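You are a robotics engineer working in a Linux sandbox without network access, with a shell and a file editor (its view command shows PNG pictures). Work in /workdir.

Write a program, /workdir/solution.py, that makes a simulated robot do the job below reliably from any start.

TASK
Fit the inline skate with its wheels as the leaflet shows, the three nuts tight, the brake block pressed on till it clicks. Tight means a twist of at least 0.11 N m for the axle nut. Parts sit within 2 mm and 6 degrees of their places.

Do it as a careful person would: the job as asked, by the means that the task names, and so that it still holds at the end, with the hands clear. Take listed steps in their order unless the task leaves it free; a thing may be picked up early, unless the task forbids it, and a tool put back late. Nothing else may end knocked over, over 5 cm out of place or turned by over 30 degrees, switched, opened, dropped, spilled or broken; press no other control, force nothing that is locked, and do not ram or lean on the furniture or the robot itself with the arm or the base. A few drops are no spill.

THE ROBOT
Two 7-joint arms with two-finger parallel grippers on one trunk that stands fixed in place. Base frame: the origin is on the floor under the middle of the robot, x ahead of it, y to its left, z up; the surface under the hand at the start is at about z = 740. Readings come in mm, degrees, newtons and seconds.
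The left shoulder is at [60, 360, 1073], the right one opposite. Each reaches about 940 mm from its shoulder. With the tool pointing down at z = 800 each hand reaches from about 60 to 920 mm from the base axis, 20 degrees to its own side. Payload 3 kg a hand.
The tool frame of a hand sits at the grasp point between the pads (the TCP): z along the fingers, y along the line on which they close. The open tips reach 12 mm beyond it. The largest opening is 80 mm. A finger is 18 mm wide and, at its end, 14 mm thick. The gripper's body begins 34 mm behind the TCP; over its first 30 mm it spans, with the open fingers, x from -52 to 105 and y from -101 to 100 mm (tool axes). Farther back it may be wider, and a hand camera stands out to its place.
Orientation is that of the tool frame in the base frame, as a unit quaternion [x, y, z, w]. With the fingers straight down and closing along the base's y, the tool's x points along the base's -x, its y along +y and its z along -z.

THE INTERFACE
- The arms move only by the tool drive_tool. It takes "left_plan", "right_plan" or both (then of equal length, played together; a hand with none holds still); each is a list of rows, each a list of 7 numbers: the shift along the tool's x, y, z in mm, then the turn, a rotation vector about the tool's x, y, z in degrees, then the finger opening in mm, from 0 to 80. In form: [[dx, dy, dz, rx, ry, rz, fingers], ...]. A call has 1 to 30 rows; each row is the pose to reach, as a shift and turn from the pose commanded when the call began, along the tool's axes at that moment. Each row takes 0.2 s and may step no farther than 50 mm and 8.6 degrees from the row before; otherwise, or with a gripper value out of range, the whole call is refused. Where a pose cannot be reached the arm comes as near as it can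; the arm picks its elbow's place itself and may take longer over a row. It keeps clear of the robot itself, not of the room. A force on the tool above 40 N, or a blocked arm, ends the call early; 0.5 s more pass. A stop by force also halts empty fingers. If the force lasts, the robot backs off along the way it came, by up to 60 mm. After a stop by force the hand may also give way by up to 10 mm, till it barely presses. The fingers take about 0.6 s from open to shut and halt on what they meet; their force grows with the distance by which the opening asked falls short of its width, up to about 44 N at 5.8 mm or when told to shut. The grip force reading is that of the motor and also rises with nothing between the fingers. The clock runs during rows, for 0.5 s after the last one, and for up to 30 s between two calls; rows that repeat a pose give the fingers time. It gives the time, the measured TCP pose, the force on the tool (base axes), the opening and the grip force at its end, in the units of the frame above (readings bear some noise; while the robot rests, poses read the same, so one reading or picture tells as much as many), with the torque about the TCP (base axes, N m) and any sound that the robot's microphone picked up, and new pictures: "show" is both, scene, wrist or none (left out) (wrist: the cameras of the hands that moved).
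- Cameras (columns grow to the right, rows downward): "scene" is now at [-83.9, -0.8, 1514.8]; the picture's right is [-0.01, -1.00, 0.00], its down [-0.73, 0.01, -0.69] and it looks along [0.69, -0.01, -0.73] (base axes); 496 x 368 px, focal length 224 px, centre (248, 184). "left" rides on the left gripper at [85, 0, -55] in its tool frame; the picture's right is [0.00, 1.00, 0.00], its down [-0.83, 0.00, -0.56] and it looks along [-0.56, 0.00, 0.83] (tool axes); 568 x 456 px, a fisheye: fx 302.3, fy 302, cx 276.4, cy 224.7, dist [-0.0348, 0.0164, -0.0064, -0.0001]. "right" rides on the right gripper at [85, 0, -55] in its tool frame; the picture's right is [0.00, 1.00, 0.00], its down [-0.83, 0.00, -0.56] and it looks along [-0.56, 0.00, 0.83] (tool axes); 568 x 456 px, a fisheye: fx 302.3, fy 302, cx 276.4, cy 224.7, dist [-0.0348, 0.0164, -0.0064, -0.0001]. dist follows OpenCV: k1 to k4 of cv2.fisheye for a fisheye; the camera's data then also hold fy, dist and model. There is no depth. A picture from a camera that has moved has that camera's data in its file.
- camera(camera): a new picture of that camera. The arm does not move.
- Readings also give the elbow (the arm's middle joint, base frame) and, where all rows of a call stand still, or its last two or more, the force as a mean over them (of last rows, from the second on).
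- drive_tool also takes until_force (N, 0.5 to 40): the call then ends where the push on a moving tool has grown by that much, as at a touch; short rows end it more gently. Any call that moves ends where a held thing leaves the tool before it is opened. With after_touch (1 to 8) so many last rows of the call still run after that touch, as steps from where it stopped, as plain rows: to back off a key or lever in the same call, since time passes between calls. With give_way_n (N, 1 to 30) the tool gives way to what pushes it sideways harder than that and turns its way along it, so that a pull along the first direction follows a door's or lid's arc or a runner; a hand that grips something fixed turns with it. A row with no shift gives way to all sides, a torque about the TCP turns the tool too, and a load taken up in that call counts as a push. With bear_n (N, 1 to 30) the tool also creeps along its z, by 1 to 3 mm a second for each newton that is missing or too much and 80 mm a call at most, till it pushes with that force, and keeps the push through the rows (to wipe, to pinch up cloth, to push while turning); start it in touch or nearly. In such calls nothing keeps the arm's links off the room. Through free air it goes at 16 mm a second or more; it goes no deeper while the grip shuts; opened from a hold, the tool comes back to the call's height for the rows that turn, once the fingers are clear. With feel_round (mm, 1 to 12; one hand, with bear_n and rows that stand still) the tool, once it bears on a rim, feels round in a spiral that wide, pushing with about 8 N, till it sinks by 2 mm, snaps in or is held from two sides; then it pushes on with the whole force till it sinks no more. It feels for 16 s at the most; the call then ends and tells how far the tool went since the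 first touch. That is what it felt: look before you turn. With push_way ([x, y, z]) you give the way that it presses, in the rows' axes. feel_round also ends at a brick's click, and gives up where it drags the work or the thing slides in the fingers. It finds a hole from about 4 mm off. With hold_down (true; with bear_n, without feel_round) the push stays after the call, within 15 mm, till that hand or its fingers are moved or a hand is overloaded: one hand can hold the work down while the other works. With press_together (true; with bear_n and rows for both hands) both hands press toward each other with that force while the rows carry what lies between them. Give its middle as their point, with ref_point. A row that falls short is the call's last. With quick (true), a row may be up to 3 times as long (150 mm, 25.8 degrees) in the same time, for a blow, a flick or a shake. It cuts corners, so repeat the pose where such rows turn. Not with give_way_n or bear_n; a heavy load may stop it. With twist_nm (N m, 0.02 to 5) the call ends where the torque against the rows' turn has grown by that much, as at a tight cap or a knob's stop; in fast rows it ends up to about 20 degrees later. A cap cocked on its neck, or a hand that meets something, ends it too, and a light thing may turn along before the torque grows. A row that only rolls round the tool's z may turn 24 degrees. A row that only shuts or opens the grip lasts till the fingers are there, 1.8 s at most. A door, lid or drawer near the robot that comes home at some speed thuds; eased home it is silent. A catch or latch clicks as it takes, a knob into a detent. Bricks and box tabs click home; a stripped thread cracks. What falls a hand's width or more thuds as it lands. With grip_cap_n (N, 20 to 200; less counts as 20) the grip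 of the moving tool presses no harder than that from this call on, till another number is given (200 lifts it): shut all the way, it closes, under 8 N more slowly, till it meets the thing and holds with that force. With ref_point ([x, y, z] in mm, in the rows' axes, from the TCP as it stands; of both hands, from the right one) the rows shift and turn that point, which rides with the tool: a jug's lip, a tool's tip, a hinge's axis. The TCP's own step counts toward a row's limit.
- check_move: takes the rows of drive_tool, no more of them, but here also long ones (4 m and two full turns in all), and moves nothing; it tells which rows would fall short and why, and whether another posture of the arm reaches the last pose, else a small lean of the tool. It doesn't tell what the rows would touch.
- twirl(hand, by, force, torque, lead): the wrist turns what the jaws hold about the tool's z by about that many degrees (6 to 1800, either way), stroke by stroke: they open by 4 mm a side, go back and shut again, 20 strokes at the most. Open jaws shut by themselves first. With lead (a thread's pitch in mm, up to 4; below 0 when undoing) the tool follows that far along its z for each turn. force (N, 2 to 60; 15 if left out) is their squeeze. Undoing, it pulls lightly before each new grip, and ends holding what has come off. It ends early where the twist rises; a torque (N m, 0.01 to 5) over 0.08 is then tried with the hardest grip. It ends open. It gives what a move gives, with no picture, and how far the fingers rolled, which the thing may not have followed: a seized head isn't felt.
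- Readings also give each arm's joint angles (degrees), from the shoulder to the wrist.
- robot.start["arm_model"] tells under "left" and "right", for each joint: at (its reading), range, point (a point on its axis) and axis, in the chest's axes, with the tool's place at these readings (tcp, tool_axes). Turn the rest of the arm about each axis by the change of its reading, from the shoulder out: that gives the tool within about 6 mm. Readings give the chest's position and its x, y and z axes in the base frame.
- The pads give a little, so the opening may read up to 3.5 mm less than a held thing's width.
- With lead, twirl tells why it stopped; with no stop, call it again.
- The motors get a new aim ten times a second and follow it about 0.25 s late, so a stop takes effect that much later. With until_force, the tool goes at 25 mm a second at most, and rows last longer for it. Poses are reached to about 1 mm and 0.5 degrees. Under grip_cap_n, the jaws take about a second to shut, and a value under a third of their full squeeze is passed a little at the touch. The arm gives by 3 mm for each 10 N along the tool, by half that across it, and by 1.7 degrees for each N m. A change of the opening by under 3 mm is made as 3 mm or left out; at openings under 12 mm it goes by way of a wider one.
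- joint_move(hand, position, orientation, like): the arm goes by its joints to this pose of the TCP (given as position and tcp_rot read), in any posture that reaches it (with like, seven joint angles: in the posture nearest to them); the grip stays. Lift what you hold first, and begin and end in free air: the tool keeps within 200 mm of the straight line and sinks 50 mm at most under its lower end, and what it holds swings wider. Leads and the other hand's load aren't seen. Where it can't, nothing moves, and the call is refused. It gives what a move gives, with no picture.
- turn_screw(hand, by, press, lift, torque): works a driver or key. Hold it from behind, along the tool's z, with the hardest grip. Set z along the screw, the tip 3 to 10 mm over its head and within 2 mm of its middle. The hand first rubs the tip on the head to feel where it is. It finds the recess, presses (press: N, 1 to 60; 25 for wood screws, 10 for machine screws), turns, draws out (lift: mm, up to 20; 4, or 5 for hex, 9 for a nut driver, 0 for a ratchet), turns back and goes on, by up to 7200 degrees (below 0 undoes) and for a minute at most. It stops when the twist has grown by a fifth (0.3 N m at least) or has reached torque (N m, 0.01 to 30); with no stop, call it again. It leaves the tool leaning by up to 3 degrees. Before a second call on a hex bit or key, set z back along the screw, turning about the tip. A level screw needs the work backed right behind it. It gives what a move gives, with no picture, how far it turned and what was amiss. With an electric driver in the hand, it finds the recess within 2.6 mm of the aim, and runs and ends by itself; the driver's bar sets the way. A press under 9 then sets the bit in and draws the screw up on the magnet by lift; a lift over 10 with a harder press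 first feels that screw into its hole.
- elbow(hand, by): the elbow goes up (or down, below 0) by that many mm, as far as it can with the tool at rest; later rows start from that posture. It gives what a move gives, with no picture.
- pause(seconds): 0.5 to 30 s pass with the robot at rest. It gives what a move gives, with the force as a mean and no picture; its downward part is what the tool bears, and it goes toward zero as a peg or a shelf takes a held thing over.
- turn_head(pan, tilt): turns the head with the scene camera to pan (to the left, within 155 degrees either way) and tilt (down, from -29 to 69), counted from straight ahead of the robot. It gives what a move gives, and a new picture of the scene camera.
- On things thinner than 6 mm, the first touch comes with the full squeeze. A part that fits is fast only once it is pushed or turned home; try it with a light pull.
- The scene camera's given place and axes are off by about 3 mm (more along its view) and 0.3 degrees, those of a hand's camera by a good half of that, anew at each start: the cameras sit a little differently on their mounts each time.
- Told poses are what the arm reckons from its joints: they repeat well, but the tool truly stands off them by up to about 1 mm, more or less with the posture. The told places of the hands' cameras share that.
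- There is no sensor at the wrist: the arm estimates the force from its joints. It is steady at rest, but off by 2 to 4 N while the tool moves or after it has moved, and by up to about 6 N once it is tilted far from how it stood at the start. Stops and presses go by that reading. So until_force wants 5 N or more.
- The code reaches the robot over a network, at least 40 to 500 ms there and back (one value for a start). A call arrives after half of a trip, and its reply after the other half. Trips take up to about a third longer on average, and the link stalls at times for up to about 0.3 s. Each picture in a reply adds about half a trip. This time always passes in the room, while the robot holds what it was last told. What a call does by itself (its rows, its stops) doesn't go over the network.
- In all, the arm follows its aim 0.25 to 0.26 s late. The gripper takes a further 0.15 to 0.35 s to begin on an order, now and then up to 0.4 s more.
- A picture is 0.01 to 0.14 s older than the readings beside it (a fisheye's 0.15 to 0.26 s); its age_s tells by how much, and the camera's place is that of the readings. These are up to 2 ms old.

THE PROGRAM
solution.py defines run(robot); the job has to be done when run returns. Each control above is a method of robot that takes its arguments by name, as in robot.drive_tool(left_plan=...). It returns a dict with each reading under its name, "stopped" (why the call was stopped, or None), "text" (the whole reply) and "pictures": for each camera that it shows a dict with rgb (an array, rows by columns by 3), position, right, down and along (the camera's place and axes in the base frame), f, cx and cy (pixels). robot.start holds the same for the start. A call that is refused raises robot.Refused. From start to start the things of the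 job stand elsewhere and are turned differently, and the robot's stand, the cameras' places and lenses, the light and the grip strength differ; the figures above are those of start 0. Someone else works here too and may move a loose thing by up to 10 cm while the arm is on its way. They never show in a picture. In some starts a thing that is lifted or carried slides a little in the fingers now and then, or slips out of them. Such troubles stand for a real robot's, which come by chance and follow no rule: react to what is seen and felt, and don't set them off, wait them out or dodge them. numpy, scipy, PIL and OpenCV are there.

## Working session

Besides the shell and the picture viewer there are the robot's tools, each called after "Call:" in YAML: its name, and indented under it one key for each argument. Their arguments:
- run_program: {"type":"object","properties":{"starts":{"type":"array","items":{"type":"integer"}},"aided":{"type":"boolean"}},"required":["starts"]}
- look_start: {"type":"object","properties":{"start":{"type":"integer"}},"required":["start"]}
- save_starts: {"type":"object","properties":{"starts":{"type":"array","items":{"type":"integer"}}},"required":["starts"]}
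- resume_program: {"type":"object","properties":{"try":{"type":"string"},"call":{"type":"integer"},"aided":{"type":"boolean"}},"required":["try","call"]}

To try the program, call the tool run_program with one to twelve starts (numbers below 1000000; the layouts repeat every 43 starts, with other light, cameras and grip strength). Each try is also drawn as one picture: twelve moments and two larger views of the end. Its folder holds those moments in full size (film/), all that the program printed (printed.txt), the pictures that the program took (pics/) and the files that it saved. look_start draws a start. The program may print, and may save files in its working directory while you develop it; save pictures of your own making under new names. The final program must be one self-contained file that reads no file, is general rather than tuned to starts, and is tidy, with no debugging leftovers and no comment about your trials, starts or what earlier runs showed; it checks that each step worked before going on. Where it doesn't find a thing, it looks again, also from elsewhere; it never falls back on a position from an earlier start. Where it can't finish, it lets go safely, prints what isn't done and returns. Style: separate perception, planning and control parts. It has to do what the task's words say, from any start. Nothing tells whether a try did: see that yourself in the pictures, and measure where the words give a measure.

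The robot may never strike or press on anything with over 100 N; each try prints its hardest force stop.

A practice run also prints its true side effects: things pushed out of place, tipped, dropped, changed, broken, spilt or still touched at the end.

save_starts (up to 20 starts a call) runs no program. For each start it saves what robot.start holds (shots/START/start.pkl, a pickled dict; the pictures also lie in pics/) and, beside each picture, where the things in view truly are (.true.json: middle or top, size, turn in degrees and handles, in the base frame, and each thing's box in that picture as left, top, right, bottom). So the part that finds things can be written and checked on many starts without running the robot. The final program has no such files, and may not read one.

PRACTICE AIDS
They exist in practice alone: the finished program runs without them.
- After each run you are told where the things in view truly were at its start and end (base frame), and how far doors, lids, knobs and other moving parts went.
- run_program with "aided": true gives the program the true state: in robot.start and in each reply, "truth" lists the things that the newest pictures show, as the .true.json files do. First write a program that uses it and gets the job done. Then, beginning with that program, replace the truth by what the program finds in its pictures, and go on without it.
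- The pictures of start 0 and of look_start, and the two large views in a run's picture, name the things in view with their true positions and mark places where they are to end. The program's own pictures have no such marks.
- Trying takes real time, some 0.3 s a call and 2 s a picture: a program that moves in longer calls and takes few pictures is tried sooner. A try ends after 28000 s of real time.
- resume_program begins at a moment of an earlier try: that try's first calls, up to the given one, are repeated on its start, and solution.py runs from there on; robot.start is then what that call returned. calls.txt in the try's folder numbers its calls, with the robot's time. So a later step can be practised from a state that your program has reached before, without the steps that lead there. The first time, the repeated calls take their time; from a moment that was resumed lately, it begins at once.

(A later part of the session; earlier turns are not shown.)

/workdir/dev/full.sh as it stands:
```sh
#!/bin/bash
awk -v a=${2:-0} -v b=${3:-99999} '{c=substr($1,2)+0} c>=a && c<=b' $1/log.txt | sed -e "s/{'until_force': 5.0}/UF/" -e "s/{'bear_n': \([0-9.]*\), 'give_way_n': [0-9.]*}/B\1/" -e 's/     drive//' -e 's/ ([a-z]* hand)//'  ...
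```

```bash
cd /workdir; for s in 311 308; do echo "== $s"; grep -E 'measure_post|proud|PRINT|=====' runs/039_start$s/log.txt | sed -e 's/measure_post//' -e 's/ views.*sup/ sup/' -e 's/ real.*//' | awk '{printf "%s%s",$0,(/=====/?" ":"|")} /proud/{print ""}' | sed -e 's/ [0-9]*s\]/]/g' -e 's/  */ /g' | cut -c1-260; done
```

```text
== 311
[43] ===== lower bearing middle axle [49] middle axle sup 0.75 tip [101.4 -10. 81.1] |[71] proud lower bearing 0.7 |
[72] ===== lower bearing toe axle [78] toe axle sup 0.72 tip [101.8 -90.1 81.7] |[102] proud lower bearing 22.0 |
[107] proud lower bearing 0.7 |
[108] ===== lower bearing heel axle [114] heel axle sup 0.67 tip [101.7 70.1 81.3] |[137] proud lower bearing 0.3 |
[138] ===== spacer middle axle [142] middle axle sup 0.75 tip [101.1 -10.1 81.6] |[159] ===== spacer toe axle [165] toe axle sup 0.69 tip [102. -90.2 82. ] |[214] ===== spacer heel axle [220] heel axle sup 0.75 tip [101.9 69.7 81.1] |[245] ===== wheel middle a
[276] ===== wheel toe axle [280] toe axle sup 0.62 tip [102.1 -90.2 81.8] |[301] proud wheel 0.4 |
[302] ===== wheel heel axle [306] heel axle sup 0.62 tip [101.9 69.7 81.5] |[350] proud wheel 1.0 |
[351] ===== upper bearing middle axle [357] middle axle sup 0.60 tip [101.8 -10.1 81.6] |[385] proud upper bearing -0.3 |
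[386] ===== upper bearing toe axle [392] toe axle sup 0.53 tip [102.1 -90.3 82.3] |[418] proud upper bearing -0.2 |
[419] ===== upper bearing heel axle [425] heel axle sup 0.63 tip [101.3 69.7 82.2] |[452] proud upper bearing -0.8 |
[453] ===== plate middle axle [471] middle axle sup 0.67 tip [102.2 -10.7 82.6] |[471] toe axle sup 0.63 tip [102.3 -90.2 82.5] |[471] heel axle sup 0.54 tip [102.3 69. 82.3] |[482] proud plate -1.4 |
[483] ===== washer middle axle [489] middle axle sup 0.55 tip [101.3 -10.1 82.1] |[509] ===== washer toe axle [515] toe axle sup 0.60 tip [102. -90.4 82.3] |[556] ===== washer heel axle [562] heel axle sup 0.55 tip [101.4 69.7 81.2] |[587] proud washer -0.5 |
[588] ===== nut middle axle [594] middle axle sup 0.57 tip [102.4 -10.7 81.3] |[631] proud nut 0.9 |
[632] ===== nut toe axle [636] toe axle sup 0.51 tip [101.7 -90.8 81.3] |[679] proud nut 1.2 |
[680] ===== nut heel axle [684] heel axle sup 0.55 tip [101.7 69.4 82.1] |[740] proud nut 0.3 |
[741] ===== brake block brake stud [745] brake stud sup 0.58 tip [ 96.9 127.2 55.4] |[777] proud brake block -5.1 |
[780] PRINT The skate is fitted.|
== 308
[43] ===== lower bearing middle axle [47] middle axle sup 0.79 tip [ 99.3 -10.4 80.8] |[91] proud lower bearing 0.9 |
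[92] ===== lower bearing toe axle [96] toe axle sup 0.66 tip [ 99.2 -90.1 80.7] |[138] proud lower bearing 0.9 |
[139] ===== lower bearing heel axle [145] heel axle sup 0.71 tip [100.2 70.1 81.5] |[166] proud lower bearing 0.3 |
[167] ===== spacer middle axle [173] middle axle sup 0.80 tip [ 99.7 -10.1 81.1] |[221] proud spacer 0.1 |
[222] ===== spacer toe axle [226] toe axle sup 0.71 tip [ 99.6 -90. 81.4] |[274] proud spacer -0.0 |
[275] ===== spacer heel axle [281] heel axle sup 0.68 tip [100.8 70.1 81.3] |[302] ===== wheel middle axle [308] middle axle sup 0.63 tip [ 99.7 -10.1 81.1] |[335] proud wheel 0.4 |
[336] ===== wheel toe axle [340] toe axle sup 0.58 tip [ 99.7 -89.8 80.8] |[366] proud wheel 0.8 |
[367] ===== wheel heel axle [371] heel axle sup 0.68 tip [100.3 70. 80.9] |[399] proud wheel 0.4 |
[400] ===== upper bearing middle axle [404] middle axle sup 0.63 tip [100.3 -9.8 81.6] |[446] proud upper bearing -0.1 |
[447] ===== upper bearing toe axle [451] toe axle sup 0.63 tip [100.1 -89.5 81.6] |[497] proud upper bearing -0.3 |
[498] ===== upper bearing heel axle [504] heel axle sup 0.49 tip [100.8 69.9 82.1] |[532] proud upper bearing -0.6 |
[533] ===== plate middle axle [554] middle axle sup 0.62 tip [100.6 -10.2 81.5] |[554] toe axle sup 0.60 tip [ 99.6 -90.1 82.4] |[554] heel axle sup 0.55 tip [100.7 69.3 81.4] |[568] proud plate -0.7 |
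[569] ===== washer middle axle [573] middle axle sup 0.59 tip [100. -9.9 80.4] |[613] ===== washer toe axle [617] toe axle sup 0.62 tip [ 99.6 -89.5 80.8] |[686] ===== washer heel axle [692] heel axle sup 0.62 tip [101.1 70.1 80.3] |[720] proud washer 0.7 |
[721] ===== nut middle axle [727] middle axle sup 0.55 tip [100.7 -9.8 80.3] |[751] middle axle sup 0.50 tip [100.7 -9.8 80.8] |[805] proud nut 1.0 |
[806] ===== nut toe axle [810] toe axle sup 0.57 tip [100.2 -89.8 80. ] |[864] proud nut 1.7 |
[865] ===== nut heel axle [869] heel axle sup 0.65 tip [100.5 69.8 80.4] |[926] proud nut 1.5 |
[927] ===== brake block brake stud [932] brake stud sup 0.46 tip [ 97.1 128. 55.8] |[986] proud brake block -1.5 |
[990] proud brake block -3.1 |
[994] proud brake block -4.0 |
[995] PRINT Trying again, as the brake block is not to be felt on the brake stud|[1007] proud brake block 2.4 |
[1010] PRINT The skate is fitted.|
```

View /workdir/runs/039_start311/film.png

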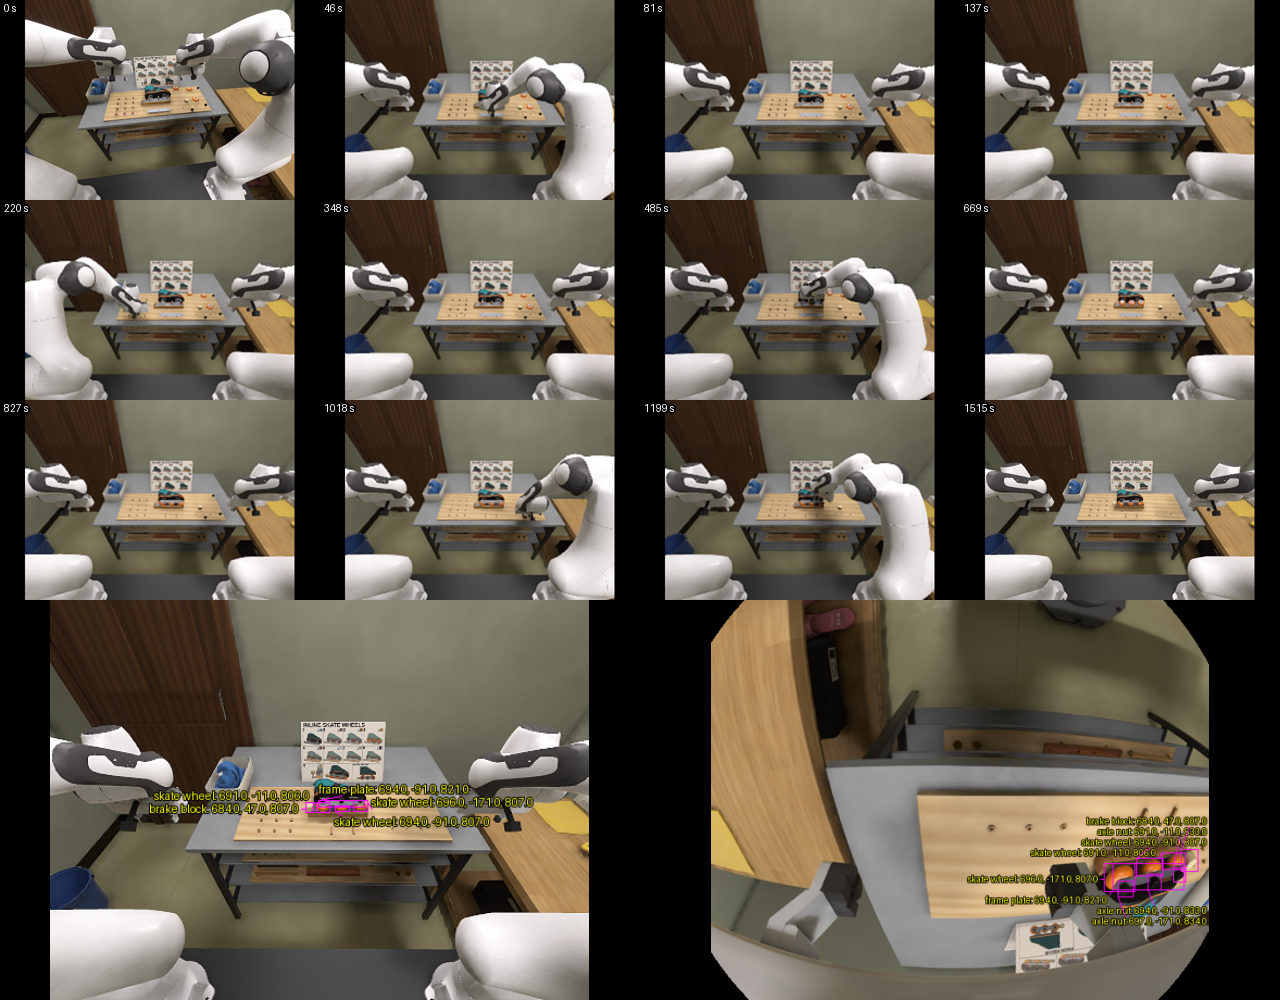

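```bash
cd /workdir; for s in 311 308; do echo "== $s"; n=$(grep 'try_on brake' runs/039_start$s/log.txt | head -1 | sed -e 's/^\[//' -e 's/ .*//'); dev/full.sh runs/039_start$s $((n-6)) | grep -v locate | cut -c1-140; done; for f in runs/039_start3*/log.txt runs/037*/log.txt runs/035*/log.txt; do echo -n "$(echo $f | sed -e 's/runs.//' -e 's/_start/:/' -e 's/.log.txt//') $(grep -E 'try_on brake|proud brake' $f | sed -e 's/.*height/h/' -e 's/ (seat.*//' -e 's/.*proud brake block//' | tr '\n' ' ' | tr -s ' ')| "; done
```

```text
== 311
[764 1484s] r 3  [692.9  38.9 837.5] h-0.3 t0.2 w 32.7 F [-1.  1. -0.] e2  
[765 1485s] r 3  [691.4  38.9 838.1] h-0.0 t0.1 w 32.7 F [-0.  0. -1.] e2  
[766 1486s] r 3  [692.5  38.7 837.4] h-0.1 t0.2 w 32.7 F [ 0. -0. -0.] e2  
[767 1488s] r 9 UF [692.4  38.5 834.2] h-0.1 t0.2 w 32.7 F [ 0. -0.  1.] e2 row 4: TOUCH 
[768 1490s] r 8 B18 [693.7  38.  825. ] h-0.6 t0.3 w 32.7 F [ 1. -2. 12.] e2  
[769 1492s] r 8 B18 [692.1  38.3 818.1] h-0.5 t0.8 w 32.4 F [-3. -2. 17.] e2  
[770 1494s] r 5 B4.0 [691.7  38.2 818.4] h-0.5 t0.7 w 32.4 F [3. 2. 4.] e2  
[770 1494s] try_on brake block ok=True height -3.8 (seat -3.5) 
[771 1496s] r 2  [691.7  38.8 818.5] h-0.2 t0.5 w 38.1 F [1. 2. 1.] e2  
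[772 1497s] r 2  [690.9  37.  829. ] h-0.5 t0.9 w 38.1 F [-0.  2. -3.] e2  
[773 1498s] r 2  [691.5  36.4 832.8] h-0.5 t1.0 w 38.7 F [ 1. -1. -4.] e2  
[774 1499s] r 3  [692.2  37.3 834.5] h-0.5 t0.5 w 32.7 F [-1. -1.  0.] e2  
[775 1500s] r 2  [692.2  37.2 834.3] h-0.5 t0.5 w 32.7 F [-1. -1.  0.] e2  
[776 1501s] r 3  [691.8  37.1 833. ] h0.1 t0.1 w 32.7 F [ 1. -1.  1.] e2  
[777 1506s] r 22 {'until_force': 30.0} [692.   37.7 823.3] h0.1 t0.4 w 32.7 F [-7. -4. 21.] e2  snap
[777 1506s] proud brake block -5.1 
[778 1508s] r 2  [692.2  37.2 830.6] h-0.0 t0.3 w 32.7 F [-0. -2. -2.] e2  
[779 1510s] r 2  [691.7  37.8 867. ] h0.0 t0.4 w 32.1 F [-2.  2. -1.] e2  
[780 1515s] r 17  [ 429.5 -480.2 1001.1] h-0.1 t0.3 w 80.1 F [-0.  1. -1.] e7  
[780 1515s] PRINT The skate is fitted.
== 308
[974 1880s] l 3  [741.2  86.9 837.1] h0.2 t0.0 w 32.7 F [ 1.  0. -2.] e2  
[975 1882s] l 3  [742.   85.8 837.4] h-0.0 t0.1 w 32.7 F [ 2.  1. -2.] e2  
[976 1883s] l 3  [741.6  86.6 838. ] h0.3 t0.1 w 32.7 F [ 3.  0. -2.] e2  
[977 1885s] l 9 UF [741.7  87.  832.4] h0.3 t0.1 w 32.7 F [ 3.  1. -0.] e2 row 5: TOUCH 
[978 1887s] l 8 B18 [742.6  87.8 819.6] h0.1 t0.4 w 32.7 F [ 1.  2. 14.] e2  
[979 1890s] l 8 B18 [742.3  87.8 816.5] h0.1 t0.6 w 32.7 F [ 2.  1. 17.] e2  
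[980 1891s] l 5 B4.0 [741.8  87.9 816.8] h0.2 t0.4 w 32.7 F [ 7. -2.  3.] e2  
[980 1891s] try_on brake block ok=True height -5.3 (seat -3.5) 
[981 1893s] l 2  [742.   90.2 817.4] h0.2 t0.3 w 38.1 F [2. 2. 0.] e2  
[982 1894s] l 2  [739.9  89.  826.8] h0.3 t0.7 w 38.4 F [ 3.  2. -5.] e2  
[983 1896s] l 2  [739.8  88.2 833.8] h0.3 t0.7 w 38.7 F [ 1.  1. -5.] e2  
[984 1898s] l 3  [743.   87.5 834.9] h0.1 t0.6 w 32.4 F [ 3. -1. -3.] e2  
[985 1899s] l 2  [743.6  88.6 832.2] h0.0 t0.4 w 32.4 F [ 1. -1. -2.] e2  
[986 1903s] l 22 {'until_force': 30.0} [743.3  89.2 827.7] h0.1 t0.5 w 32.4 F [-4.  2. -0.] e2 row 20: TOUCH 
[986 1903s] proud brake block -1.5 
[987 1904s] l 2  [743.6  88.8 832.8] h0.1 t0.8 w 32.4 F [1. 3. 0.] e1  
[988 1906s] l 3  [743.4  88.9 830.9] h0.1 t0.8 w 32.4 F [ 1.  1. -0.] e1  
[989 1908s] l 2  [743.1  88.2 832.6] h0.1 t0.4 w 32.4 F [0. 2. 0.] e2  
[990 1912s] l 22 {'until_force': 30.0} [742.8  88.6 826.1] h0.1 t0.5 w 32.4 F [-4.  3.  4.] e2 row 20: TOUCH 
[990 1912s] proud brake block -3.1 
[991 1914s] l 2  [742.7  88.2 830.5] h0.1 t0.4 w 32.4 F [ 0. -0. -0.] e2  
[992 1915s] l 3  [742.7  88.2 830.4] h0.1 t0.4 w 32.4 F [0. 0. 0.] e2  
[993 1916s] l 2  [742.7  88.2 830.4] h0.1 t0.4 w 32.4 F [ 0. -0.  0.] e2  
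[994 1921s] l 22 {'until_force': 30.0} [742.6  88.5 825.2] h0.1 t0.6 w 32.4 F [-2.  1.  3.] e2 row 19: TOUCH 
[994 1921s] proud brake block -4.0 
[995 1922s] l 2  [742.6  88.5 829.7] h0.1 t0.4 w 32.4 F [-0.  0. -0.] e2  
[995 1922s] PRINT Trying again, as the brake block is not to be felt on the brake stud
[996 1923s] l 2  [742.6  88.4 829.8] h0.1 t0.5 w 40.5 F [ 0.  0. -0.] e2  
[997 1924s] l 2  [743.2  88.6 865. ] h0.1 t0.5 w 40.5 F [2. 1. 0.] e2  
[998 1925s] l 3  [762.3 126.4 852.3] h0.1 t0.4 w 40.5 F [ 2. -0.  0.] e2  
[1000 1927s] l 4  [760.3  50.5 856.6] h0.1 t0.4 w 40.5 F [0. 0. 1.] e1  
[1002 1929s] l 2  [760.2  50.1 868.7] h0.1 t0.4 w 40.5 F [ 1. -0. -0.] e1  
[1003 1930s] l 5  [786.4  88.  869.6] h0.1 t0.4 w 40.5 F [ 1. -0. -1.] e1  
[1004 1930s] find_on_post -0.3200320275999502 
[1005 1933s] l 5  [742.8  88.2 836.6] h0.1 t0.4 w 0.0 F [ 2.  1. -2.] e1  
[1006 1934s] l 2  [742.8  88.2 836.6] h0.1 t0.4 w 0.0 F [ 2.  1. -2.] e1  
[1007 1938s] l 24 {'until_force': 30.0} [743.4  87.9 831.6] h0.2 t0.6 w 0.0 F [3. 0. 0.] e2 row 18: TOUCH snap
[1007 1938s] proud brake block 2.4 
[1008 1939s] l 2  [742.6  88.1 835.8] h0.2 t0.3 w 0.0 F [ 3. -0. -2.] e1  
[1009 1941s] l 2  [742.5  88.1 859.9] h0.2 t0.3 w 0.0 F [ 4. -1.  1.] e1  
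[1010 1945s] l 15  [428.4 479.6 998.6] h0.1 t0.3 w 79.5 F [ 2. -0.  1.] e7  
[1010 1945s] PRINT The skate is fitted.
039:301 h -4.4 -1.8 | 039:302 h -3.3 -1.5 | 039:303 h -3.9 -0.5 -1.5 | 039:304 h -3.5 -2.0 | 039:305 h -2.9 -1.8 | 039:306 h -2.2 -1.5 | 039:307 h -4.2 -1.1 | 039:308 h -5.3 -1.5 -3.1 -4.0 2.4 | 039:309 h -4.3 -1.9 | 039:310 h 7.6 -1.3 | 039:311 h -3.8 -5.1 | 039:312 h -3.8 -1.6 | 037:106 h -3.9 -1.1 | 037:107 | 037:108 h -3.7 -0.3 | 037:113 | 037:115 | 037:116 h -3.5 -1.2 | 037:215 h -3.8 -1.7 | 037:220 h -4.5 -1.6 | 037:221 h -4.4 -1.7 | 037:222 | 037:229 | 037:261 | 035:20 h -3.1 -0.9 | 035:21 | 035:22 | 035:23 h -4.0 -1.6 | 035:24 h -4.4 -1.9 | 035:25 h -4.3 -2.2 | 035:26 h -3.8 -1.5 | 035:27 h -1.0 0.2 | 035:28 h -3.8 -1.3 | 035:29 h -3.5 -1.2 | 035:30 h -3.9 -1.4 | 035:31 h -2.8 -0.9 | 
```

```bash
cd /workdir; for s in 301 302 304 307 310; do n=$(grep 'try_on brake' runs/039_start$s/log.txt | tail -1 | sed -e 's/^\[//' -e 's/ .*//'); echo "= $s"; dev/full.sh runs/039_start$s $((n)) $((n+3)) | grep -E '\] [lr] ' | cut -c1-90; done; echo == 309; n=$(grep 'passed its limit' runs/039_start309/log.txt | head -1 | sed -e 's/^\[//' -e 's/ .*//'); dev/full.sh runs/039_start309 $((n-8)) $((n+12)) | grep -v locate | cut -c1-150
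```

```text
= 301
[708 1618s] r 5 B4.0 [592.5 137.7 818.2] h0.1 t0.6 w 32.5 F [-1. -0.  5.] e0  
[709 1620s] r 2  [591.9 139.3 818.5] h0.3 t0.8 w 37.8 F [1. 2. 1.] e0  
[710 1622s] r 2  [592.2 136.9 831.4] h-0.2 t0.4 w 38.5 F [-0. -1.  1.] e0  
[711 1623s] r 2  [592.9 136.8 834.1] h-0.2 t0.4 w 38.5 F [-1. -2. -0.] e0  
= 302
[825 1581s] r 5 B4.0 [592.4 137.8 819.5] h0.1 t0.5 w 32.4 F [2. 4. 4.] e9  
[826 1583s] r 2  [591.6 139.9 820.5] h0.2 t0.5 w 38.2 F [2. 3. 2.] e9  
[827 1584s] r 2  [592.2 137.8 831.7] h0.2 t0.3 w 38.4 F [ 1. -0. -1.] e9  
[828 1585s] r 2  [592.1 137.8 834.7] h0.2 t0.3 w 38.4 F [ 0.  0. -2.] e9  
= 304
[860 1559s] r 5 B4.0 [691.4  87.5 819.2] h0.2 t0.8 w 32.4 F [ 2. -2.  4.] e3  
[861 1561s] r 2  [691.   88.7 819.9] h0.3 t0.9 w 38.2 F [1. 2. 0.] e3  
[862 1562s] r 2  [690.5  86.6 831.5] h0.2 t0.8 w 38.6 F [ 1. -1. -0.] e3  
[863 1563s] r 2  [690.6  87.1 835.3] h0.2 t0.8 w 38.6 F [ 0. -1. -1.] e3  
= 307
[732 1339s] r 5 B4.0 [642.8 137.2 818.5] h-0.9 t1.2 w 32.7 F [2. 3. 4.] e3  
[733 1341s] r 2  [642.4 138.9 819.6] h-0.8 t1.2 w 38.0 F [1. 6. 0.] e3  
[734 1342s] r 2  [641.2 136.9 830.3] h-0.8 t1.6 w 38.7 F [-1.  1.  0.] e2  
[735 1343s] r 2  [641.1 136.8 833.3] h-0.8 t1.6 w 38.7 F [-1. -0.  1.] e3  
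= 310
[717 1523s] r 5 B4.0 [596.5 137.7 830.9] h-0.3 t0.6 w 32.8 F [0. 2. 5.] e0  
[718 1525s] r 2  [596.3 137.7 830.8] h-0.3 t0.7 w 38.9 F [ 0. -0. -2.] e0  
[719 1527s] r 2  [595.5 135.4 840.6] h-0.3 t0.4 w 38.9 F [ 0. -1. -3.] e0  
[720 1528s] r 2  [595.4 135.4 845.5] h-0.3 t0.4 w 38.9 F [-0.  0. -4.] e0  
== 309
[278 497s] r 3  [ 597.3 -181.1  854. ] h-0.2 t0.3 w 58.9 F [-0.  0.  0.] e6  
[279 500s] r 15 UF [ 596.6 -181.4  808.1] h-0.2 t0.3 w 58.9 F [ 0. -0.  1.] e7 row 15: TOUCH 
[279 500s] try_on wheel ok=True height -31.6 (seat -31.3) 
[280 502s] r 2  [ 596.6 -181.4  808.1] h-0.2 t0.3 w 64.7 F [ 0. -0.  1.] e7  
[281 503s] r 2  [ 597.  -181.1  830.8] h-0.2 t0.3 w 64.7 F [-0. -1. -2.] e6  
[282 504s] r 3  [ 596.8 -181.1  830.8] h-0.2 t0.2 w 23.5 F [-0. -0. -1.] e6  
[283 506s] r 2  [ 596.9 -181.1  830.8] h-0.2 t0.2 w 23.5 F [-0. -0. -1.] e6  
[284 507s] r 3  [ 595.6 -180.7  831.6] h0.3 t0.4 w 23.5 F [1. 0. 0.] e7  
[285 511s] r 22 {'until_force': 30.0} [ 595.6 -180.1  826.4] h0.3 t0.3 w 23.8 F [ 0. -0.  2.] e7 row 16: TOUCH 
[285 511s] proud wheel -0.1 
[286 512s] r 2  [ 595.5 -180.4  826.5] h0.3 t0.3 w 23.5 F [-1.  1.  1.] e7 row 2: the force on the tool passed its limit at 40 N (the readings are fro
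[286 512s] PRINT Trying again, as the right arm was stopped: stopped in row 2: the force on the tool passed its limit at 40 N (the readings are from a
[287 513s] r 2  [ 595.8 -180.2  864.7] h0.5 t0.4 w 23.5 F [ 1. -1. -1.] e6  
[288 514s] r 4  [ 615.9 -219.1  879.8] h-0.0 t0.2 w 39.7 F [-1.  1. -1.] e5  
[290 516s] r 4  [ 616.2 -142.6  879.4] h-0.0 t0.2 w 39.7 F [ 0. -2. -1.] e6  
[292 518s] r 4  [ 645.9 -180.5  883.9] h-0.0 t0.2 w 39.7 F [-0. -2.  0.] e6  
[293 518s] find_on_post -31.328788975381713 
[294 521s] r 7  [ 595.8 -180.8  831.3] h-0.0 t0.0 w 23.5 F [1. 0. 1.] e6  
[295 522s] r 2  [ 595.8 -180.7  831.4] h-0.0 t0.0 w 23.5 F [1. 0. 2.] e6  
[296 526s] r 22 {'until_force': 30.0} [ 596.  -180.7  826.3] h-0.0 t0.1 w 23.8 F [1. 0. 2.] e6 row 16: TOUCH 
[296 526s] proud wheel -0.2 
[297 528s] r 2  [ 595.7 -180.8  830.8] h-0.0 t0.0 w 23.5 F [ 1. -0. -1.] e6  
[297 528s] ===== wheel heel axle real 14 min
[298 530s] r 6  [615.2 -58.7 878.7] h-0.0 t0.0 w 23.5 F [ 0. -1. -0.] e8  
```

```bash
cd /workdir && wc -l src/*.py && cat src/a_head.py src/b_model.py
```

```text
  113 src/a_head.py
  151 src/b_model.py
  252 src/c_view.py
   34 src/d_cal.py
  165 src/e_detect.py
  428 src/f_plan.py
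  179 src/g_control.py
  507 src/h_job.py
 1829 total
"""Fits an inline skate with its bearings, spacers, wheels, plate, washers, nuts and brake block.

Lengths are in mm, angles in degrees and forces in N. The file has five parts: the model of the
kit and of the robot, perception, planning, control, and the job that ties them together.
"""
from copy import copy
from dataclasses import dataclass, field, replace
from functools import cached_property
from itertools import product
from typing import Callable

import cv2
import numpy as np
from scipy import ndimage
from scipy.optimize import least_squares
from scipy.spatial.transform import Rotation

# ---------------------------------------------------------------------------------------------
# Geometry
# ---------------------------------------------------------------------------------------------

UP = np.array([0.0, 0.0, 1.0])


def vec(x=0.0, y=0.0, z=0.0):
    return np.array([x, y, z], float)


def at_height(point, z):
    return vec(point[0], point[1], z)


def apart(a, b):
    """The distance between two points as seen from above."""
    return float(np.hypot(a[0] - b[0], a[1] - b[1]))


def turn(axis, angle):
    return Rotation.from_euler(axis, angle, degrees=True)


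def facing_down(yaw=0.0, pitch=0.0):
    """A tool orientation: fingers down, turned by yaw, their tips swung ahead by pitch."""
    return turn('z', yaw) * turn('y', 180.0 - pitch)


def heading_of(rotation):
    """The yaw of a tool orientation."""
    across = rotation.apply(vec(y=1.0))
    return float(np.degrees(np.arctan2(-across[0], across[1])))


def circle(radius, z, count):
    angle = np.arange(count) * 2 * np.pi / count
    return np.column_stack([radius * np.cos(angle), radius * np.sin(angle), np.full(count, z)])


def grid(area, cell, z=0.0):
    xs, ys = np.arange(area[0], area[1], cell), np.arange(area[2], area[3], cell)
    return np.stack(np.meshgrid(xs, ys, [z], indexing='ij'), axis=-1)[:, :, 0]


@dataclass(frozen=True, eq=False)
class Pose:
    position: np.ndarray
    rotation: Rotation = field(default_factory=Rotation.identity)

    def to_world(self, points):
        return np.asarray(points, float) @ self.rotation.as_matrix().T + self.position

    def to_local(self, points):
        return (np.asarray(points, float) - self.position) @ self.rotation.as_matrix()

    def shifted(self, shift):
        return Pose(self.position + shift, self.rotation)

    def raised_to(self, z):
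        return Pose(at_height(self.position, z), self.rotation)

    def compose(self, inner):
        return Pose(self.to_world(inner.position), self.rotation * inner.rotation)

    def relative(self, other):
        return Pose(self.to_local(other.position), self.rotation.inv() * other.rotation)

    def is_near(self, other, distance, angle):
        step = self.relative(other)
        return np.linalg.norm(step.position) < distance and np.degrees(step.rotation.magnitude()) < angle

    @property
    def axis(self):
        return self.rotation.apply(UP)

    @property
    def tilt(self):
        return float(np.degrees(np.arccos(np.clip(self.axis[2], -1.0, 1.0))))

    @property
    def yaw(self):
        ahead = self.rotation.apply(vec(1.0))
        return float(np.degrees(np.arctan2(ahead[1], ahead[0])))


def between(start, goal, step, angle):
    """Tool poses from just after start up to goal, at most one step and one angle apart."""
    headings = [heading_of(pose.rotation) for pose in (start, goal)]
    first, last = (turn('z', -heading) * pose.rotation for heading, pose in zip(headings, (start, goal)))
    swing = (last * first.inv()).as_rotvec(degrees=True)
    shift, spin = goal.position - start.position, headings[1] - headings[0]
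    count = int(np.ceil(max(np.linalg.norm(shift) / step, (abs(spin) + np.linalg.norm(swing)) / angle, 1)))
    return [Pose(start.position + share * shift,
                 turn('z', headings[0] + share * spin) * Rotation.from_rotvec(share * swing, degrees=True) * first)
            for share in np.arange(1, count + 1) / count]


# ---------------------------------------------------------------------------------------------
# Model of the robot, in the axes of a hand's tool
# ---------------------------------------------------------------------------------------------

SIDES = {'left': 1.0, 'right': -1.0}
SHOULDER = vec(60.0, 360.0, 1073.0)
WRIST_BACK, WRIST_OFFSET, ARM_LENGTH = 207.0, 88.0, 719.4
EASY_YAW = {'left': -60.0, 'right': 60.0}       # about the middle of each wrist's range
TIP, WIDEST = 12.0, 80.0                        # how far the fingers reach, and how far they open
PITCHES = (0, 10, 18, 25, 32, -12, -25, -38, -50)       # leans that leave the fingertips lowest
# Cross-sections of a finger: z, half its width, and from where to where it lies outside the pad.
FINGER_SECTIONS = ((TIP, 8.0, (0.7, 12.0)), (5.0, 9.0, (0.7, 15.0)), (-6.0, 9.0, (0.7, 18.0)),
                   (-7.0, 9.0, (5.0, 19.0)), (-20.0, 11.0, (10.0, 27.0)), (-34.0, 12.0, (16.0, 36.0)))
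HAND_BODY = np.vstack([
    [(x, y, z) for x, z in ((-25, -50), (-17, -34), (-6, -34), (6, -34), (17, -34), (25, -50))
     for y in range(-100, 101, 10)],
    [(x, y, z) for x, z in ((-52, -45), (-41, -45), (-30, -45), (36, -56), (47, -56), (58, -56), (70, -56),
                            (78, -52), (87, -48), (96, -58), (105, -68)) for y in range(-30, 31, 10)],
    circle(60.0, -120.0, 12), circle(60.0, -200.0, 12)])
CAMERA_MOUNT = Pose(vec(85.0, 0.0, -55.0), turn('y', -34.19) * turn('z', 90.0))
LENS_RADIUS, PALM_ROW, PALM_BEND = 300, 422, 0.0007     # the part of a picture that shows the room


# ---------------------------------------------------------------------------------------------
# Model of the kit. Its frame lies on the board under the middle of the plate, x toward the boot.
# ---------------------------------------------------------------------------------------------

@dataclass(frozen=True, eq=False)
class Shape:
    """The edges of a part, about its own z axis."""
    rings: tuple = ()       # (radius, z) or (radius, z, x, y): circles that show as edges
    drums: tuple = ()       # (radius, bottom, top): cylinders whose flanks show as edges
    covers: tuple = ()      # (radius, bottom, top): cylinders that only hide what is behind them
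    lines: tuple = ()       # (start, end): straight edges

    def raised(self, by):
        return Shape(tuple((radius, z + by, *rest) for radius, z, *rest in self.rings),
                     tuple((radius, bottom + by, top + by) for radius, bottom, top in self.drums),
                     tuple((radius, bottom + by, top + by) for radius, bottom, top in self.covers),
                     tuple((start + by * UP, end + by * UP) for start, end in self.lines))

    def __add__(self, other):
        return Shape(self.rings + other.rings, self.drums + other.drums,
                     self.covers + other.covers, self.lines + other.lines)


def on_both_faces(height, *radii):
    return tuple((radius, z) for radius in radii for z in (-height / 2, height / 2))


@dataclass(frozen=True, eq=False)
class Kind:
    """A kind of part. Its frame lies in its middle."""
    name: str
    count: int
    shape: Shape
    width: float
    height: float
    grip: float             # how far above its middle the tool holds it
    colour: Callable        # of redness, yellowness and brightness: how well a pixel matches
    patch: tuple            # the radii between which that colour shows from above
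    length: float = 0.0     # by how much it is longer than wide
    has_top: bool = False   # whether it matters which way up it is

    @property
    def is_flat(self):
        return self.height < 5


BEARING = Kind('bearing', 6, Shape(on_both_faces(7, 6.2, 9.45) + ((11, -3.5), (4.5, 3.5)), ((11, -3.5, 3.5),)),
               width=22, height=7, grip=9.5, patch=(6, 9.5),
               colour=lambda red, yellow, light: (red - yellow / 1.9 > 0.09) & (yellow < 0.05))
SPACER = Kind('spacer', 3, Shape(on_both_faces(10, 6.4, 4.1), ((6.4, -5, 5),)),
              width=13, height=10, grip=8.5, patch=(0, 6.5),
              colour=lambda red, yellow, light: (yellow - 1.9 * red > 0.15) & (yellow > 0.12))
WHEEL = Kind('wheel', 3, Shape(on_both_faces(23, 17.7, 11), covers=((17.7, -11.5, 11.5), (28, -6, 6))),
             width=60, height=23, grip=5.5, patch=(19, 29),
             colour=lambda red, yellow, light: (red > 0.2) & (yellow > 0.12))
HOLE_RADIUS, HOLES = 3.4, [vec(0, y, 2) for y in (-80, 0, 80)]
# Of the plate's long edges only short pieces count, lest any straight edge should pass for it.
PLATE_END = [vec(x, y, 2) for x, y in ((15.8, 87.2), (13.1, 93.7), (6.6, 96.4),
                                       (-6.6, 96.4), (-13.1, 93.7), (-15.8, 87.2))]
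PLATE_EDGES = [(start * vec(1, side, 1), end * vec(1, side, 1))
               for start, end in zip(PLATE_END, PLATE_END[1:]) for side in (-1, 1)]
PLATE_EDGES += [(vec(x, y - 6, 1.8), vec(x, y + 6, 1.8)) for x in (-15.8, 15.8) for y in (-65, 0, 65)]
PLATE = Kind('plate', 1, Shape(tuple((HOLE_RADIUS, z, x, y) for x, y, z in HOLES), lines=tuple(PLATE_EDGES)),
             width=32, height=4, grip=9.3, patch=(0, 15), length=162,
             colour=lambda red, yellow, light: (red < -0.09) & (yellow < -0.17))
WASHER = Kind('washer', 3, Shape(on_both_faces(2, 9, 3.6), ((9, -1, 1),)),
              width=18, height=2, grip=9.5, patch=(4, 9),
              colour=lambda red, yellow, light: (red < -0.05) & (yellow < -0.11) & (light > -0.9))
NUT = Kind('nut', 3, Shape(((10.5, 8), (10.5, -3.3), (3.3, 8), (8, -8), (3.5, -8)), ((10.5, -3.3, 8), (8, -8, -3.3))),
           width=21.5, height=16, grip=10, patch=(0, 10), has_top=True,
           colour=lambda red, yellow, light: (red < -0.08) * (yellow < -0.15) * np.clip(-light, 0, 1))
BLOCK = Kind('brake block', 1, Shape(((17, 11), (17, -12.5), (5.5, -12.5)), ((17, -12.5, 11),)),
             width=34, height=25, grip=14, patch=(0, 16), has_top=True,
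             colour=lambda red, yellow, light: (np.abs(red + 0.075) < 0.04) & (yellow - 1.9 * red > 0.03))
WOOD_TINT, WOOD_SPREAD = np.array([0.2, 0.34, 4.9]), np.array([0.11, 0.18, 0.8])

# The axles and the brake stud, from their tips down.
AXLE = Shape(((2.1, 0), (3.9, -20), (3.9, -43.3), (6.9, -45)), ((3, -20, -0.8), (3.9, -43.3, -20)))
AXLE_OVER_PLATE = Shape(((2.3, 0), (3, -1.3)), ((3, -14.5, -1.3),))
STUD = Shape(((4.3, 0), (5, -17)), ((5, -17, -0.8),))
AXLE_TIPS = {'middle axle': vec(101, -10, 81.5), 'toe axle': vec(101, -90, 81.5), 'heel axle': vec(101, 70, 81.5)}
STUD_TIP = vec(97.5, 128, 54.5)
SKATE_LEAN = turn('y', 0.9)


@dataclass(frozen=True, eq=False)
class Step:
    """One step of the leaflet."""
    name: str
    kind: Kind
    seat: float             # where the part's middle ends, from the tip of its axle or stud
    caught: float           # how far its underside must pass that tip for it to be threaded
    press: float = 0.0      # the force that brings it down while it is held
    prod: float = 12.0      # the opening at which the fingertips push it home
    tight: bool = False     # whether it needs that push even if it seems to be down


LOWER_BEARING = Step('lower bearing', BEARING, seat=-39.7, caught=8, tight=True)
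SPACER_STEP = Step('spacer', SPACER, seat=-31.2, caught=15, press=10, prod=10.5)
WHEEL_STEP = Step('wheel', WHEEL, seat=-31.3, caught=30, press=10, prod=24, tight=True)
UPPER_BEARING = Step('upper bearing', BEARING, seat=-22.7, caught=8, tight=True)
PLATE_STEP = Step('plate', PLATE, seat=-16.5, caught=10, press=10, tight=True)
WASHER_STEP = Step('washer', WASHER, seat=-13.6, caught=8, press=6)
NUT_STEP = Step('nut', NUT, seat=-4.7, caught=4)
BLOCK_STEP = Step('brake block', BLOCK, seat=-3.5, caught=2.5, press=18, prod=0, tight=True)
THREAD_PITCH, THREAD_TURNS = 1.0, 5.6   # a nut runs freely for at least so many turns
TIGHTENING_TORQUE = 0.22                # N m, twice what the task asks

TABLE_HEIGHT, TABLE_FRONT, BOARD_THICKNESS = 740.0, 450.0, 12.0
BOARD = (-45.0, 295.0, -440.0, 440.0)
PEG_ROWS = ((BEARING, 0, 11.5), (BEARING, 60, 11.5), (SPACER, 120, 13.0), (WASHER, 180, 13.0))
PEGGED = [(kind, vec(x, y, z)) for kind, x, z in PEG_ROWS for y in (215, 280, 345)]
PLATE_REST = vec(0, 0, 12.0)
PEGS = [place[:2] for _, place in PEGGED] + [(20, y) for y in (-215, -275, -335)]
# What stands about the parts: x from, x to, y from, y to, height.
SKATE = ((79, 136, -119, 147, 38), (126, 136, -85, 80, 66),         # cradle and frame, then the boot
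         (136, 290, 15, 112, 96), (136, 255, -35, 15, 96), (136, 228, -75, -35, 92),
         (136, 205, -112, -75, 88), (136, 178, -132, -112, 72))
RAILS = ((-22, 22, -52, -38, 12), (-22, 22, 38, 52, 12))
BASKET = ((170, 480, 452, 640, 115),)
# The leaflet leans behind the board. Its frame lies in the middle of its foot, z up along its face.
LEAFLET_WIDTH, LEAFLET_LENGTH = 434.0, 300.0
LEAFLET_CORNERS = [vec(0, y * LEAFLET_WIDTH / 2, z * LEAFLET_LENGTH) for y, z in ((-1, 0), (1, 0), (1, 1), (-1, 1))]
LEAFLET = Shape(lines=tuple(zip(LEAFLET_CORNERS, np.roll(LEAFLET_CORNERS, 1, axis=0))))
LEAFLET_STAND = Pose(vec(345, 0, -BOARD_THICKNESS), turn('y', 35.0))
LEAFLET_PLAY, LEAFLET_MARGIN = 140.0, 30.0      # how far aside it may stand, and how far to keep from its face
```

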